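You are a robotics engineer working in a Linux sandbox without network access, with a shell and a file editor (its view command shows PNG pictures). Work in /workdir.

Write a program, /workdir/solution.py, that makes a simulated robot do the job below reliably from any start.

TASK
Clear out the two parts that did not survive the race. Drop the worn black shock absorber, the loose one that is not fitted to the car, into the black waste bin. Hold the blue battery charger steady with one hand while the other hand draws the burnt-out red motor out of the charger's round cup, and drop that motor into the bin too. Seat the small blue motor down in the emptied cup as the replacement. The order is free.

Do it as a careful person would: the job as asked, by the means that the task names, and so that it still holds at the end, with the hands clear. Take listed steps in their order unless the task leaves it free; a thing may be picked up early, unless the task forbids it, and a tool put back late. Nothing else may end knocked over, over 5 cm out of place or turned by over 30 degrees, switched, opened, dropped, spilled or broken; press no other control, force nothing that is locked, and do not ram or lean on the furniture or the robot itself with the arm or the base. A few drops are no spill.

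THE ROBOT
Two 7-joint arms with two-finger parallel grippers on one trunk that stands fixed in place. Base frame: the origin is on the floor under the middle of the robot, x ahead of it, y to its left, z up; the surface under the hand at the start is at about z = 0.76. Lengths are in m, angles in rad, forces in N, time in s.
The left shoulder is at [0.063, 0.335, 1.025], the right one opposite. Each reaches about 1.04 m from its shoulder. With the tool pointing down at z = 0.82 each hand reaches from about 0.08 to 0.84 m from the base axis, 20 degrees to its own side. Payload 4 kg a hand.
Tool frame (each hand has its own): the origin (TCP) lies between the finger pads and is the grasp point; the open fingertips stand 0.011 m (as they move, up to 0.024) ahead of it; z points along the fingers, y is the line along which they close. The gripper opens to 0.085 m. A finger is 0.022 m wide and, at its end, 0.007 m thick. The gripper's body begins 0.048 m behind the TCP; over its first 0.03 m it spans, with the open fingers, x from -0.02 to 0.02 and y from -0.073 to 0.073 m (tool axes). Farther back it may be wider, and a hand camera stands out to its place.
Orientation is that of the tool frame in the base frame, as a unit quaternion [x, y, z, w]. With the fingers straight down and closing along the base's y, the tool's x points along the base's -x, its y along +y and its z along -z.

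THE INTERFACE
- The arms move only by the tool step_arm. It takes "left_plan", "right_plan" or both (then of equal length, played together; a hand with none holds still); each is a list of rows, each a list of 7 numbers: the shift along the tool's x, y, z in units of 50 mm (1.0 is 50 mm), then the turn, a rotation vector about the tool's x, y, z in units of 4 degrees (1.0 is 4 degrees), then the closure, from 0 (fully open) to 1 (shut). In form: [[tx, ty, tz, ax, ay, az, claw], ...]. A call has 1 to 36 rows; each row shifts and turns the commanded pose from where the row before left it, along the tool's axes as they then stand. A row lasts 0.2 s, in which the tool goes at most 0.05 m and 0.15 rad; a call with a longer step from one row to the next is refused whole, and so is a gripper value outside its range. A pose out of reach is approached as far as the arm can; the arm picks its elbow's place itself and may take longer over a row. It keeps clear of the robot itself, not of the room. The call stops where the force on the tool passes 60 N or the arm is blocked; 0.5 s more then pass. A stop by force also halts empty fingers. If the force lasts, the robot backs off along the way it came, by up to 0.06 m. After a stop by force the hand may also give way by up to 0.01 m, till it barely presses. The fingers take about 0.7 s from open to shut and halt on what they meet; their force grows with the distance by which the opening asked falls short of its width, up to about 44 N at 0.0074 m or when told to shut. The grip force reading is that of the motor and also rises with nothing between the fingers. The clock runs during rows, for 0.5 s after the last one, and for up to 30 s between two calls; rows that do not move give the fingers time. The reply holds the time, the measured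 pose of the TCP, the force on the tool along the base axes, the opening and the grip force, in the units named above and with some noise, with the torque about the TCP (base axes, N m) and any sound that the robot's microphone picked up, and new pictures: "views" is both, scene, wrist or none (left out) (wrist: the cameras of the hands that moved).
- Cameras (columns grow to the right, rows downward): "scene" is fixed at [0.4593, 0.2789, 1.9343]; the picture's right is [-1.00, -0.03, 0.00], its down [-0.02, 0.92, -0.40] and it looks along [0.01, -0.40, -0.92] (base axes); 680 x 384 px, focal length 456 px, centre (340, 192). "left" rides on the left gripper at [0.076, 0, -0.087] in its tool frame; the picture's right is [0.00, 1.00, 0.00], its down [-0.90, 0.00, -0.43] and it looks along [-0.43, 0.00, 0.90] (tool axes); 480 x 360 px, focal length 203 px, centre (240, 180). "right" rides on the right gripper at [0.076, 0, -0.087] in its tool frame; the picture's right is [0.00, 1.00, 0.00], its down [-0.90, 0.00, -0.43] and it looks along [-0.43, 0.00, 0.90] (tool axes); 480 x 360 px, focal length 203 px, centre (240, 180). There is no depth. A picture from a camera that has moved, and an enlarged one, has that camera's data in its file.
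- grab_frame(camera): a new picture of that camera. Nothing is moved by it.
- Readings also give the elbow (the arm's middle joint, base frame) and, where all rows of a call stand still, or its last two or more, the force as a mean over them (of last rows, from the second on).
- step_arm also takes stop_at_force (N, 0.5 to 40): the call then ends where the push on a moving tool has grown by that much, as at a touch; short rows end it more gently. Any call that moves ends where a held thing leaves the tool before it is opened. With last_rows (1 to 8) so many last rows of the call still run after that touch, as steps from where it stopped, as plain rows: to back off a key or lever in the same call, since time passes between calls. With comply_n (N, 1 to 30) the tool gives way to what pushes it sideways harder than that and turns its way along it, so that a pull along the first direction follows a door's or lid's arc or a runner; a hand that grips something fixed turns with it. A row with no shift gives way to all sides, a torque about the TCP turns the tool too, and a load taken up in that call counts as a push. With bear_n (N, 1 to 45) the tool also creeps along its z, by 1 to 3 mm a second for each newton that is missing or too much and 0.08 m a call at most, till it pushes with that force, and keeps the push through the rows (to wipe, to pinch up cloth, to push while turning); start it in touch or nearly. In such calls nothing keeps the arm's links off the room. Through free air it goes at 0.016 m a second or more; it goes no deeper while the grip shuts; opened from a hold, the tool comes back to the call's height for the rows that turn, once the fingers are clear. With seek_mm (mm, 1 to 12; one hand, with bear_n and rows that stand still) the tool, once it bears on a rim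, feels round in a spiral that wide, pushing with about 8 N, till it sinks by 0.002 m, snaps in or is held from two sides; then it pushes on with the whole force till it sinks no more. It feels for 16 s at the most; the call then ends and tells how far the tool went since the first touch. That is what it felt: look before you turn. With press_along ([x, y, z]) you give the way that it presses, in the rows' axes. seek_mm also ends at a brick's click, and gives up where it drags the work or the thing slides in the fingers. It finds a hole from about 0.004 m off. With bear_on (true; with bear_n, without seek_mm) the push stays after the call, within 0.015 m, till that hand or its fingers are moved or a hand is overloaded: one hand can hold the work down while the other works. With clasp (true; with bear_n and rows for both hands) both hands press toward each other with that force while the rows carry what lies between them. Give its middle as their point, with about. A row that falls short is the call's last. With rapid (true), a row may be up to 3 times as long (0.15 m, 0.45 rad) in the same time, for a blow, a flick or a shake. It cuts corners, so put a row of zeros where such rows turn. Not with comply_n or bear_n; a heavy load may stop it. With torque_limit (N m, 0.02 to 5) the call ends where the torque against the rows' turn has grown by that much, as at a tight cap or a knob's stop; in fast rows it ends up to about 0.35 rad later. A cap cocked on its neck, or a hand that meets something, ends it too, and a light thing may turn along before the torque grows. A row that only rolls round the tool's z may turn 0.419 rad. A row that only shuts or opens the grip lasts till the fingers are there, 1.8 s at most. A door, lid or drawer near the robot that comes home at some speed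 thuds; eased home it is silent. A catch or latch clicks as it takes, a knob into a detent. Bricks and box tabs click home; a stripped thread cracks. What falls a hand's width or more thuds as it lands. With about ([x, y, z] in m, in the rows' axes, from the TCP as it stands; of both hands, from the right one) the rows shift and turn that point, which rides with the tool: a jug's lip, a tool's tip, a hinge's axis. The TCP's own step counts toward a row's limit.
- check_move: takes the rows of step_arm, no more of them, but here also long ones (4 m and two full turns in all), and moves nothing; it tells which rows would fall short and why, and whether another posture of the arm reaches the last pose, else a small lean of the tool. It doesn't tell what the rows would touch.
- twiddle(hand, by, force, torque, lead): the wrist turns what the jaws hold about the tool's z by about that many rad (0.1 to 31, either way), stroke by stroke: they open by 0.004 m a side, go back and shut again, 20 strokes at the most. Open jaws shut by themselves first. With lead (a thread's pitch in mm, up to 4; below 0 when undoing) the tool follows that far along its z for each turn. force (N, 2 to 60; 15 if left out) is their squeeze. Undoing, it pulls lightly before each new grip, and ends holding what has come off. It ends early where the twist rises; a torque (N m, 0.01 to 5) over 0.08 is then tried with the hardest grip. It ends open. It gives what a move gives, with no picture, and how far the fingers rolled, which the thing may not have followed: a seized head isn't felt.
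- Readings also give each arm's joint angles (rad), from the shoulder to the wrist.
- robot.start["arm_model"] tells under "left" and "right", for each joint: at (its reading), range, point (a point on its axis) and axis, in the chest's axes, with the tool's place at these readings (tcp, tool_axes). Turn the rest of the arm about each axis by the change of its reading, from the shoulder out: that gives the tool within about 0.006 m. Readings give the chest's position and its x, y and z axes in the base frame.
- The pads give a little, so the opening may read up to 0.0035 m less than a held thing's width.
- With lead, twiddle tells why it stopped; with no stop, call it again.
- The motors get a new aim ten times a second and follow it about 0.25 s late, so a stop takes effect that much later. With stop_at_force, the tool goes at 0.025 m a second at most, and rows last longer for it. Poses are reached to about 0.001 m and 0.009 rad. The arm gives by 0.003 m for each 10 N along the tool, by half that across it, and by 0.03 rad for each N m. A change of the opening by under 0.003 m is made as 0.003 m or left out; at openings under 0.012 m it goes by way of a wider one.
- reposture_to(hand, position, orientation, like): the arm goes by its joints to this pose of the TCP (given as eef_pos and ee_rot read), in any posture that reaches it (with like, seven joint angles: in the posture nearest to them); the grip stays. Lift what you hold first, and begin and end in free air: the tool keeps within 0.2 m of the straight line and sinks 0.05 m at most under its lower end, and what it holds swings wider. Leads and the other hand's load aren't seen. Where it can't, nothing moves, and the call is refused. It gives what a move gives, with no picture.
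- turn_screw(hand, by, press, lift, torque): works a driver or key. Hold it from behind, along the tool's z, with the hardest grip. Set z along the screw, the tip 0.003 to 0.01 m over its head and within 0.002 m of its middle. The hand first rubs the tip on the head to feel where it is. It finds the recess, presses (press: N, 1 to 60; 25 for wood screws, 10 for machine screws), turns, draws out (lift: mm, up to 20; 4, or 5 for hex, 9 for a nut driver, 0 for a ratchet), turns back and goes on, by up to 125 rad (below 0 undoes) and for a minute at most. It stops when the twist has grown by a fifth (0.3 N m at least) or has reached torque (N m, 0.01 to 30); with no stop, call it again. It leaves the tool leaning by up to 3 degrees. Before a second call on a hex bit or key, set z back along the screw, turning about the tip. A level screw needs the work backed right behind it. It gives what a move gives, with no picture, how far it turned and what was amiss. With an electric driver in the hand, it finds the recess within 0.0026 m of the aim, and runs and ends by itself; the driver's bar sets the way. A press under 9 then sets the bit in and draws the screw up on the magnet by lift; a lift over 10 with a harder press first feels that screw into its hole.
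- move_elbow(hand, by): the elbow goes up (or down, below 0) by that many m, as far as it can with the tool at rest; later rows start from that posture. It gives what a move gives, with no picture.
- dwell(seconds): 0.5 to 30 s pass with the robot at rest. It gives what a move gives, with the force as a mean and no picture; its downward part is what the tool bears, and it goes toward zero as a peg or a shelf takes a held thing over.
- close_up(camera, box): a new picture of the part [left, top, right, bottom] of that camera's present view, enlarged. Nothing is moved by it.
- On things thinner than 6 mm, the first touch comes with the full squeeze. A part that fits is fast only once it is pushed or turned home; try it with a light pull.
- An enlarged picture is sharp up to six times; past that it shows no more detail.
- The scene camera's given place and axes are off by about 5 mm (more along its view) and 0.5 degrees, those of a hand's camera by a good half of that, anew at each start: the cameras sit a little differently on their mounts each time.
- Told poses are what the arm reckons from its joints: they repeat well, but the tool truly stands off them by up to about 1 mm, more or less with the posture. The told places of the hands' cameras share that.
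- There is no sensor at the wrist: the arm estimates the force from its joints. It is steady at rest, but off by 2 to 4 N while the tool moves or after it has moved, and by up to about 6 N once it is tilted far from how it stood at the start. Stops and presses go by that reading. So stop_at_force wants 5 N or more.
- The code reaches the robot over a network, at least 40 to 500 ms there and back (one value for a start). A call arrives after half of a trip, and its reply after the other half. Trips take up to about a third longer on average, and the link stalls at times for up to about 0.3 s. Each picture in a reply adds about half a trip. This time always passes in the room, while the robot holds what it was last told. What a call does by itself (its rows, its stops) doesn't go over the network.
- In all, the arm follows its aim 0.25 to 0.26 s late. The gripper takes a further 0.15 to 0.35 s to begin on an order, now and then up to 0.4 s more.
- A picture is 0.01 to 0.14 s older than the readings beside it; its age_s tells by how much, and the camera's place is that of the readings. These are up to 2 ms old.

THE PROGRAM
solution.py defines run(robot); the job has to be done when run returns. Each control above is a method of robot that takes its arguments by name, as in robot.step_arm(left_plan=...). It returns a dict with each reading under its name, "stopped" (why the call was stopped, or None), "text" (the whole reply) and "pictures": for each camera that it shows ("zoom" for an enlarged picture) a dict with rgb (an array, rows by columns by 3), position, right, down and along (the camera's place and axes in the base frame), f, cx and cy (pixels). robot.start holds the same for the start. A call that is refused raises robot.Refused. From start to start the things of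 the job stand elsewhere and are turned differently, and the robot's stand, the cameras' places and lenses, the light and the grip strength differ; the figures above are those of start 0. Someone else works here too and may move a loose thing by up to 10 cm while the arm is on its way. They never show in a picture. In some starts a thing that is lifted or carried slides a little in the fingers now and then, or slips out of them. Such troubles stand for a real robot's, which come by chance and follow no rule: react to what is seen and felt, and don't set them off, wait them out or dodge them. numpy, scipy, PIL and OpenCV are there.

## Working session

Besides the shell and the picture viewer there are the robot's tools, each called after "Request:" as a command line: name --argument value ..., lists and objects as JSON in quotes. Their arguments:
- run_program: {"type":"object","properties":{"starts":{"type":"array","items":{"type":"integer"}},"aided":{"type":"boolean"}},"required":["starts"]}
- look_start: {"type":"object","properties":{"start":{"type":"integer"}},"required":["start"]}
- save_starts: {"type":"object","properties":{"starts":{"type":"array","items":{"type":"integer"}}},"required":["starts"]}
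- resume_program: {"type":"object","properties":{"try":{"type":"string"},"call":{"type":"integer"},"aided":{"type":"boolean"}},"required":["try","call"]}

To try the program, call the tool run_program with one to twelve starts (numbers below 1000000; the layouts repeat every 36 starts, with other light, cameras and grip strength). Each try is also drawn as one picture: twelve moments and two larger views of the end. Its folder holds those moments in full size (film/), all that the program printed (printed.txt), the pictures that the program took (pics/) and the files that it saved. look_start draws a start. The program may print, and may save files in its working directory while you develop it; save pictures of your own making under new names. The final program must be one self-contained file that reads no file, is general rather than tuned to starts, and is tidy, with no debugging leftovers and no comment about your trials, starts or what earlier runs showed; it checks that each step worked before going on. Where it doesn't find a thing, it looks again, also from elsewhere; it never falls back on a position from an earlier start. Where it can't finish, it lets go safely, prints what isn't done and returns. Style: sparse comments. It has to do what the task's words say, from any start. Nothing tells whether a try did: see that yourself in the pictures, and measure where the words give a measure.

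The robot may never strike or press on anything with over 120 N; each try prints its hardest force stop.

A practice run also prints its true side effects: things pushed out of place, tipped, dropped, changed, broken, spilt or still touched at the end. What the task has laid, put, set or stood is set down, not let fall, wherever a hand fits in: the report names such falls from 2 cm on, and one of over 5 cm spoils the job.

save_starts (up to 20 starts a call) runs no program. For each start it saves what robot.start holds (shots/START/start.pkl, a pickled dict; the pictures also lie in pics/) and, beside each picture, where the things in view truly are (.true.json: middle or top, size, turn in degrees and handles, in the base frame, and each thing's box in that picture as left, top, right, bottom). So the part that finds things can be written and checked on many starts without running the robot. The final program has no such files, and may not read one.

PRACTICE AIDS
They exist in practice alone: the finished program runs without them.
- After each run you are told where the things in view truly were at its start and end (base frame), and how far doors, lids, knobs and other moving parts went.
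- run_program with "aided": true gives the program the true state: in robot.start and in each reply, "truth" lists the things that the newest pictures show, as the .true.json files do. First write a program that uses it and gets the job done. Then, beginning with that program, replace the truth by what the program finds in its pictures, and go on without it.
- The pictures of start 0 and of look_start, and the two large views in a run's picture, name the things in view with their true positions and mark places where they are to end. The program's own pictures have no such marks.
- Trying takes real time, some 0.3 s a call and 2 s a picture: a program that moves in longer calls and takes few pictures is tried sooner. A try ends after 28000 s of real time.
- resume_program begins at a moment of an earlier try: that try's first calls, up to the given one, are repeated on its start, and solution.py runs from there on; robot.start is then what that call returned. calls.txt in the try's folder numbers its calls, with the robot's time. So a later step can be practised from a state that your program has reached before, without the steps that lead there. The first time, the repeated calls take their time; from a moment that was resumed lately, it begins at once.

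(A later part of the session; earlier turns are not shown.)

```bash
cd /workdir && sed -n 262,310p dev/p3_vision.py; cat dev/aided.py; cat dev/fake.py; cat dev/vt.py; cat dev/geo.py
```

```text
        for kind, corners in LOOKS[name]:
            polygon = cv2.convexHull(np.float32(corners @ turn(UP, yaw)[:2].T / cell + half))
            fill(label, polygon, kinds.index(kind) + 1 if kind in kinds else 0)
        masks = [np.float32(label == k + 1) for k in range(len(kinds))]
        scores.append(sum(cv2.matchTemplate(plans[kind], mask, cv2.TM_CCORR) / np.sqrt(mask.sum() + 1)
                          for kind, mask in zip(kinds, masks)))
    scores, poses = np.array(scores), []
    for _ in range(most):
        k, row, column = np.unravel_index(np.argmax(scores), scores.shape)
        poses.append((scores[k, row, column], upright(xs[column + half], ys[row + half], z, yaws[k])))
        alike = np.cos(yaws - yaws[k]) > 0.8
        scores[alike, max(row - half // 2, 0):row + half // 2, max(column - half // 2, 0):column + half // 2] = -np.inf
    return poses


def rests(name, level):
    """Ways in which a small thing may rest: its rotation, and the height of its main part over the surface."""
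    def tipped(tilt, count):
        return turn(UP, np.arange(count) * 2 * np.pi / count) @ turn([0, 1, 0], tilt)

    if name == "shock":
        return [(r, SHOCK_RADIUS) for r in tipped(np.pi / 2, 20)]
    askew_in_cup = [(r, 0.038) for r in tipped(0.75, 10)] if level == DECK_Z else []
    return [(np.eye(3), 0.032), *((r, MOTOR_RADIUS) for r in tipped(np.pi / 2, 12)), *askew_in_cup]


def pointing(axis):
    return Rotation.align_vectors([axis], [UP])[0].as_matrix()


def best_first(found):
    return sorted(found, key=lambda entry: -entry[0])


def mount_error(view, tool, width):
    """How far a hand's camera sits from its told place, in the tool frame, judged by the finger pads."""
    y, tip = width / 2, tip_reach(width)
    # The ends of each edge of a pad, and the direction of its lighter side.
    edges = np.array([[(0.011, y + 0.0014, tip - 0.035), (0.011, y + 0.0014, tip - 0.002), (0, 1, 0)],
                      [(0.011, y + 0.0075, tip - 0.035), (0.011, y + 0.0075, tip - 0.018), (0, -1, 0)],
                      [(0.011, y + 0.002, tip - 0.0375), (0.011, y + 0.007, tip - 0.0375), (0, 0, 1)],
                      [(-0.011, y, tip - 0.035), (-0.011, y, tip - 0.004), (0, -1, 0)],
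                      [(-0.008, y, tip), (0.009, y, tip), (0, -1, 0)]])
    edges = np.vstack([edges, edges * [1, -1, 1]])
    points = np.linspace(edges[:, 0], edges[:, 1], 7)
    lighter, darker = ((points + side * edges[:, 2]).reshape(-1, 3) for side in (0.0008, -0.0008))
    light, error = np.log(view.colour.mean(2) + 0.05), np.zeros(3)
    for step in (0.001, 0.0002):
        errors = error + np.transpose(grid(np.arange(-11, 12), np.arange(-11, 12), np.arange(-18, 19))) * step @ view.axes


import pickle, traceback, time
LOG = []
DBG = open("dbg.txt", "w")
def dbg(*a): print(*a, file=DBG, flush=True)


class Sight:
    def __init__(self, pilot):
        self.pilot = pilot; self.known = {}
        T = {t['name']: t for t in pilot.robot.start['truth']}
        s = T['shock absorber']; c = np.array(s['centre'][:2])
        self.known['bench'] = np.array([0.89, 0.027, 0]) if abs(s['yaw']) < 45 else np.r_[c - [0.056, 0.155], np.pi] if s['yaw'] > 0 else np.r_[c + [0.056, 0.155], 0]
        self.gone = set()
        self.absorb(pilot.robot.start['truth'], True)

    def absorb(self, truth, first=False):
        for t in truth:
            n = t['name']
            if n == 'waste bin': new, n = np.array(t['centre'][:2]), 'bin'
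            elif n == 'battery charger': new, n = np.r_[t['centre'][:2], np.radians(t['yaw'])], 'charger'
            elif n == 'shock absorber': new, n = (np.array(t['centre']), heading(np.radians(t['yaw']))), 'shock'
            elif n == 'electric motor':
                c = np.array(t['centre'])
                axis = UP
                if t['tilt'] > 20:
                    sh = min([u for u in truth if u['name'] == 'motor shaft'], key=lambda u: np.linalg.norm(c - u['centre']), default=None)
                    if sh is None or np.linalg.norm(c - sh['centre']) > 0.02: continue
                    axis = np.array(sh['axis'], float)
                if first: n = 'red' if c[2] > 0.82 else 'blue'
                else:
                    ns = [k for k in ('red', 'blue') if k in self.known]
                    if np.linalg.norm(c[:2] - self.known['bin']) < 0.11 and c[2] < 0.9:
                        if 'red' in self.known: dbg('   motor in bin')
                        continue
                    n = min(ns, key=lambda k: np.linalg.norm(self.known[k][0] - c))
                new = (c - axis * 0.027, axis)
            else: continue
            if not first and n not in self.known: continue
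            if n in self.known:
                a, b = (np.ravel(v)[:2] for v in (self.known[n], new))
                if np.linalg.norm(a - b) > 0.003 and n not in self.job.held.values(): dbg('   MOVED', n, a, '->', t['centre'], t['yaw'], t['tilt'], 't', self.pilot.state['t'], [self.pilot.pose(h)[0].round(3) for h in HANDS])
            self.known[n] = new

    def snap(self, tag, cam, box=None):
        r = self.pilot.call('close_up', camera=cam, box=box) if box else self.pilot.call('grab_frame', camera=cam)
        LOG.append(dict(tag=tag, cam=cam, pic=r['pictures']['zoom' if box else cam], truth=r['truth'], held=dict(self.job.held), bench=self.known['bench'],
                        state={k: v for k, v in self.pilot.state.items() if k not in ('pictures', 'text', 'truth')}))
        self.absorb(r['truth'])

    def inspect(self, name, hand):
        dbg('inspect', name, hand, self.pilot.state['t'])
        self.snap(name, hand)
        if name == 'bin': self.snap(name, 'scene')
        elif name == 'charger': self.snap(name, hand, [100, 90, 380, 300])
        else: self.snap(name, hand, [160, 120, 320, 240])

    def lost(self, name, where):
        self.pilot.call('dwell', seconds=2)
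        dbg('   LOST', name, where, self.pilot.state['t'])
        self.known[name] = (where, UP)
        self.snap('lost', 'scene')
        for h in HANDS: self.snap('lost', h)

    def in_hand(self, hand, base, axis):
        p, r = self.pilot.pose(hand)
        b = (self.known['blue'][0] - p) @ r
        t = [t for t in LOG[-1]['truth'] if t['name'] == 'electric motor' and np.linalg.norm(t['centre'] - p) < 0.06]
        dbg('   in hand', np.round((self.known['blue'][0] - p - r @ base) * 1000, 1), t and t[0]['tilt'])
        return b, axis


def run(robot):
    job = Job(robot); job.sight.job = job
    call = job.pilot.call
    def loud(tool, **a):
        r = call(tool, **a)
        extra = [l for l in r['text'].split('\n') if l and not l.startswith(('left_', 'right_', 'chest', 't:', 'truth', 'left joints', 'right joints')) and 'cx and cy' not in l]
        extra = [l[:150] for l in extra if 'taken' not in l]
        if extra: dbg('   #', tool, job.pilot.state['t'], extra)
        return r
    job.pilot.call = loud
    try:
        for step in (job.clear_red, job.seat_blue, job.clear_shock):
            if step == job.seat_blue:
                h = job.look_at(np.r_[placed(job.sight.known['bench'], [-0.05, 0]), BOARD_Z])
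                dbg('survey', h)
                if h: job.sight.snap('survey', h); job.sight.snap('survey', h, [80, 10, 400, 250])
            for attempt in range(3):
                try:
                    step(); dbg(step.__name__, 'ok', job.pilot.state['t'], round(time.process_time())); break
                except Trouble as e:
                    dbg(step.__name__, 'TROUBLE', e, job.pilot.state['t'])
                    if any(job.held.values()): return
    finally:
        pickle.dump(LOG, open('log.pkl', 'wb'))
"""Kinematic stand-in for the robot, to test the planner offline."""
import sys,time,copy; sys.path.insert(0,'/workdir/dev')
from geo import start_of,bench_of,truth_of
src=''.join(open('/workdir/dev/'+f).read() for f in ('p1_model.py','p2_pilot.py','p4_job.py'))
exec(src)
class Fake:
    class Refused(Exception): pass
    def __init__(s,n):
        s.start=start_of(n); s.n=n
        s.A={h:Arm(s.start['arm_model'][h],np.array(s.start['chest position']),np.array(s.start['chest axes'])) for h in HANDS}
        s.q={h:np.array(s.start[h+'_joint angles']) for h in HANDS}; s.w={h:0.085 for h in HANDS}
        s.cmd={h:[v[0] for v in s.A[h].forward(s.q[h])[:2]] for h in HANDS}; s.calls=0; s.minroom=9
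    def reply(s,stopped=None):
        d={'stopped':stopped,'text':'','t':s.calls}; s.calls+=1
        for h in HANDS:
            p,r,_,_=s.A[h].forward(s.q[h])
            d.update({h+'_eef_pos':p[0],h+'_ee_rot':Rotation.from_matrix(r[0]).as_quat(),h+'_joint angles':s.q[h],h+'_width':s.w[h],h+'_force':[0,0,0]})
        return d
    def step_arm(s,left_plan=None,right_plan=None,**k):
        h='left' if left_plan else 'right'; plan=left_plan or right_plan
        for i,row in enumerate(plan):
            assert np.linalg.norm(row[:3])<=1.0 and np.radians(4*np.linalg.norm(row[3:6]))<=0.15, row
            p,r=s.cmd[h]; p=p+r@np.array(row[:3])*0.05; r=r@Rotation.from_rotvec(np.radians(4*np.array(row[3:6]))).as_matrix(); s.cmd[h]=[p,r]
            q,ok=s.A[h].inverse(s.q[h][None],p[None],r[None],4); s.q[h]=q[0]
            if not ok[0]: print('      SHORT',h,q[0].round(2))
            s.w[h]=0.085*(1-row[6])
            if row[6]==1: s.w[h]=s.thick
        return s.reply()
    def reposture_to(s,hand,position,orientation,like):
        s.q[hand]=np.array(like); s.cmd[hand]=[np.array(position),Rotation.from_quat(orientation).as_matrix()]
        return s.reply()
class Sight:
    def __init__(s,pilot):
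        n=pilot.robot.n; T=truth_of(n); c=T['battery charger']; s.pilot=pilot
        s.known={'bench':bench_of(n),'bin':np.array(T['waste bin']['centre'][:2]),'charger':np.r_[c['centre'][:2],np.radians(c['yaw'])],
          'red':(np.array(T['red']['centre'])-UP*0.027,UP),'blue':(np.array(T['blue']['centre'])-UP*0.027,UP),
          'shock':(np.array(T['shock absorber']['centre']),heading(np.radians(T['shock absorber']['yaw'])))}
        s.seated=False
    def inspect(s,name,hand):
        s.pilot.robot.thick={'charger':0.004 if 'red' in s.known else 0.036,'red':0.036,'blue':0.036,'shock':0.016}.get(name,s.pilot.robot.__dict__.get('thick'))
        if name=='blue' and s.seated: s.known['blue']=(np.r_[placed(s.known['charger'],CUP),DECK_Z],UP)
    def in_hand(s,hand,b,a): s.seated=True; return b,a
def desc(r):
    z=r.rotation[:,2]
    return f"{r.hand[0]} az{np.degrees(np.arctan2(z[1],z[0])):.0f} t{np.degrees(np.arccos(min(1,-z[2]))):.0f}{'v' if r.rotation[2,0]<-0.05 else ''} w{r.width*1000:.0f} m{r.merit:.1f}"
if __name__=='__main__':
    import builtins
    for n in (map(int,sys.argv[1:]) if len(sys.argv)>1 else range(36)):
        t=time.time(); job=Job(Fake(n)); out=[]
        gi=job.go_in
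        job.go_in=lambda r:(out.append(desc(r)),gi(r))
        print=lambda *a:None if a[0]=='seat' else builtins.print(*a)
        for step in (job.clear_red,job.seat_blue,job.clear_shock):
            try: step()
            except Trouble as e: out.append(f'!!{step.__name__}: {e}'); job.let_go('left'); job.let_go('right')
        print(n,' | '.join(out),f'calls {job.pilot.robot.calls} {time.time()-t:.0f}s')
import sys,time; sys.path.insert(0,'/workdir/dev')
from geo import *; from logs import logs
exec(''.join(open('/workdir/dev/'+f).read() for f in ('p1_model.py','p2_pilot.py','p3_vision.py')))
class Rb:
    def __init__(s,st): s.start=st
def bodies(pilot):
    b=[pilot.body(h) for h in HANDS]
    return np.vstack([x[0][0] for x in b]),np.concatenate([x[1] for x in b])*1.1+0.001
def start_views(s):
    st=start_of(s); pilot=Pilot(Rb(st))
    return pilot,{c:View(p,None,*bodies(pilot)) for c,p in st['pictures'].items()}
def show(v,items=(),k=1):
    im=np.clip(v.colour[:,:,::-1]*200,0,255); im=(im*(0.55+0.45*v.free[...,None])+(1-v.free[...,None])*[0,40,0]).astype(np.uint8)
    im=cv2.resize(im,None,fx=k,fy=k,interpolation=cv2.INTER_CUBIC)
    for n,pose in items:
        for _,_,poly in v.outlines(n,pose): cv2.polylines(im,[np.round(np.clip((poly+.5)*k-.5,-1e4,1e4)*16).astype(np.int32)],True,(0,255,255),1,cv2.LINE_AA,4)
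    return im
def wrap(a): return (a+180)%360-180
def xyyaw(p): return np.r_[p[0][:2],yaw_of(p)]
def true_poses(l,state):
    """update true poses from a log entry"""
    for t in l['truth']:
        n=t['name']
        if n=='battery charger': state['charger']=upright(*t['centre'][:2],DECK_Z,np.radians(t['yaw']))
        if n=='shock absorber': state['shock']=(np.array(t['centre']),turn(UP,np.radians(t['yaw']))@turn([0,1,0],np.pi/2))
        if n=='charger plug': state['plug']=upright(*t['centre'][:2],t['centre'][2]-0.02)
    state['motors']=[]
    for t in l['truth']:
        if t['name']=='electric motor':
            c=np.array(t['centre']); ax=UP
            sh=[u for u in l['truth'] if u['name']=='motor shaft' and np.linalg.norm(c-u['centre'])<0.02]
            if t['tilt']>3 and sh: ax=unit(np.array(sh[0]['axis'],float))
            state['motors'].append((c-ax*0.027,ax))
def calib(pilot,V):
    return {h:mount_error(View(pilot.robot.start['pictures'][h],V[h].white,np.empty((0,3)),np.empty(0)),pilot.pose(h)) for h in HANDS}
def log_views(pat,want):
    for s,d,L in logs(pat):
        pilot,V=start_views(s); st={}; E=calib(pilot,V)
        for i,l in enumerate(L):
            true_poses(l,st)
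            if not want(l): continue
            pilot.state=l['state']
            if l['cam']!='scene': l['pic']['position']=l['pic']['position']+pilot.pose(l['cam'])[1]@E[l['cam']][1]
            yield s,i,l,View(l['pic'],V[l['cam']].white,*bodies(pilot)),dict(st),{'bench':bench_of(s),'charger':xyyaw(st['charger'])},pilot
import pickle, numpy as np, cv2, sys, json
sys.path.insert(0,'/workdir/dev')
from mont import mont
def proj(p,X):
    d=np.asarray(X)-p['position']; z=d@p['along']
    return np.stack([p['cx']+p['f']*(d@p['right'])/z,p['cy']+p['f']*(d@p['down'])/z],-1)
def ray(p,u,v):
    d=p['along']+p['right']*(u-p['cx'])/p['f']+p['down']*(v-p['cy'])/p['f']; return d/np.linalg.norm(d)
def onz(p,u,v,z):
    d=ray(p,u,v); return p['position']+d*(z-p['position'][2])/d[2]
def tri(obs):
    A=np.zeros((3,3));b=np.zeros(3)
    for p,u,v in obs:
        d=ray(p,u,v);M=np.eye(3)-np.outer(d,d);A+=M;b+=M@p['position']
    return np.linalg.solve(A,b)
def loadpic(path):
    p={k:(np.array(v) if isinstance(v,list) else v) for k,v in json.load(open(path+'.json')).items()}
    p['rgb']=cv2.imread(path+'.png')[:,:,::-1].copy(); return p
def rectify(p,o,ex,ey,ur,vr,s,grid=None):
    u=np.arange(ur[0],ur[1],1/s); v=np.arange(vr[0],vr[1],1/s)
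    U,V=np.meshgrid(u,v)
    X=np.array(o)+U[...,None]*np.array(ex)+V[...,None]*np.array(ey)
    uv=(proj(p,X)-0.5).astype(np.float32)
    im=cv2.remap(p['rgb'][:,:,::-1],uv[...,0],uv[...,1],cv2.INTER_CUBIC)
    if grid:
        im=(255*(im/255.)**0.7).astype(np.uint8)
        for k in np.arange(np.ceil(ur[0]/grid)*grid,ur[1],grid):
            x=int(round((k-ur[0])*s))
            for kk in np.arange(np.ceil(vr[0]/grid)*grid,vr[1],grid):
                y=int(round((kk-vr[0])*s)); cv2.circle(im,(x,y),1,(0,255,255),-1)
                cv2.putText(im,f'{kk*1000:.0f}',(0,y+4),0,0.35,(0,0,255),1)
            cv2.putText(im,f'{k*1000:.0f}',(x-10,12),0,0.35,(0,0,255),1)
    return im

def truth_of(s):
    T={}
    for c in ('scene','left','right'):
        for th in json.load(open(f'/workdir/shots/{s}/pics/000_{c}.true.json'))['things']:
            if 'size' in th: T[(th['name'],tuple(th.get('centre',th.get('top'))))]=th
    out={}
    for (n,c),th in T.items():
        if n=='electric motor': n='red' if c[2]>0.82 else 'blue'
        out[n]=th
    return out
def bench_of(s):
    """true pose of the pit board's middle (x, y, yaw)"""
    if s%36==15: return np.array([0.89,0.077,0.])
    t=truth_of(s)['shock absorber']; c=np.array(t['centre'][:2])
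    if t['yaw']>0: return np.r_[c-[0.056,0.155],np.pi]
    return np.r_[c+[0.056,0.155],0.]
def start_of(s): return pickle.load(open(f'/workdir/shots/{s}/start.pkl','rb'))
```

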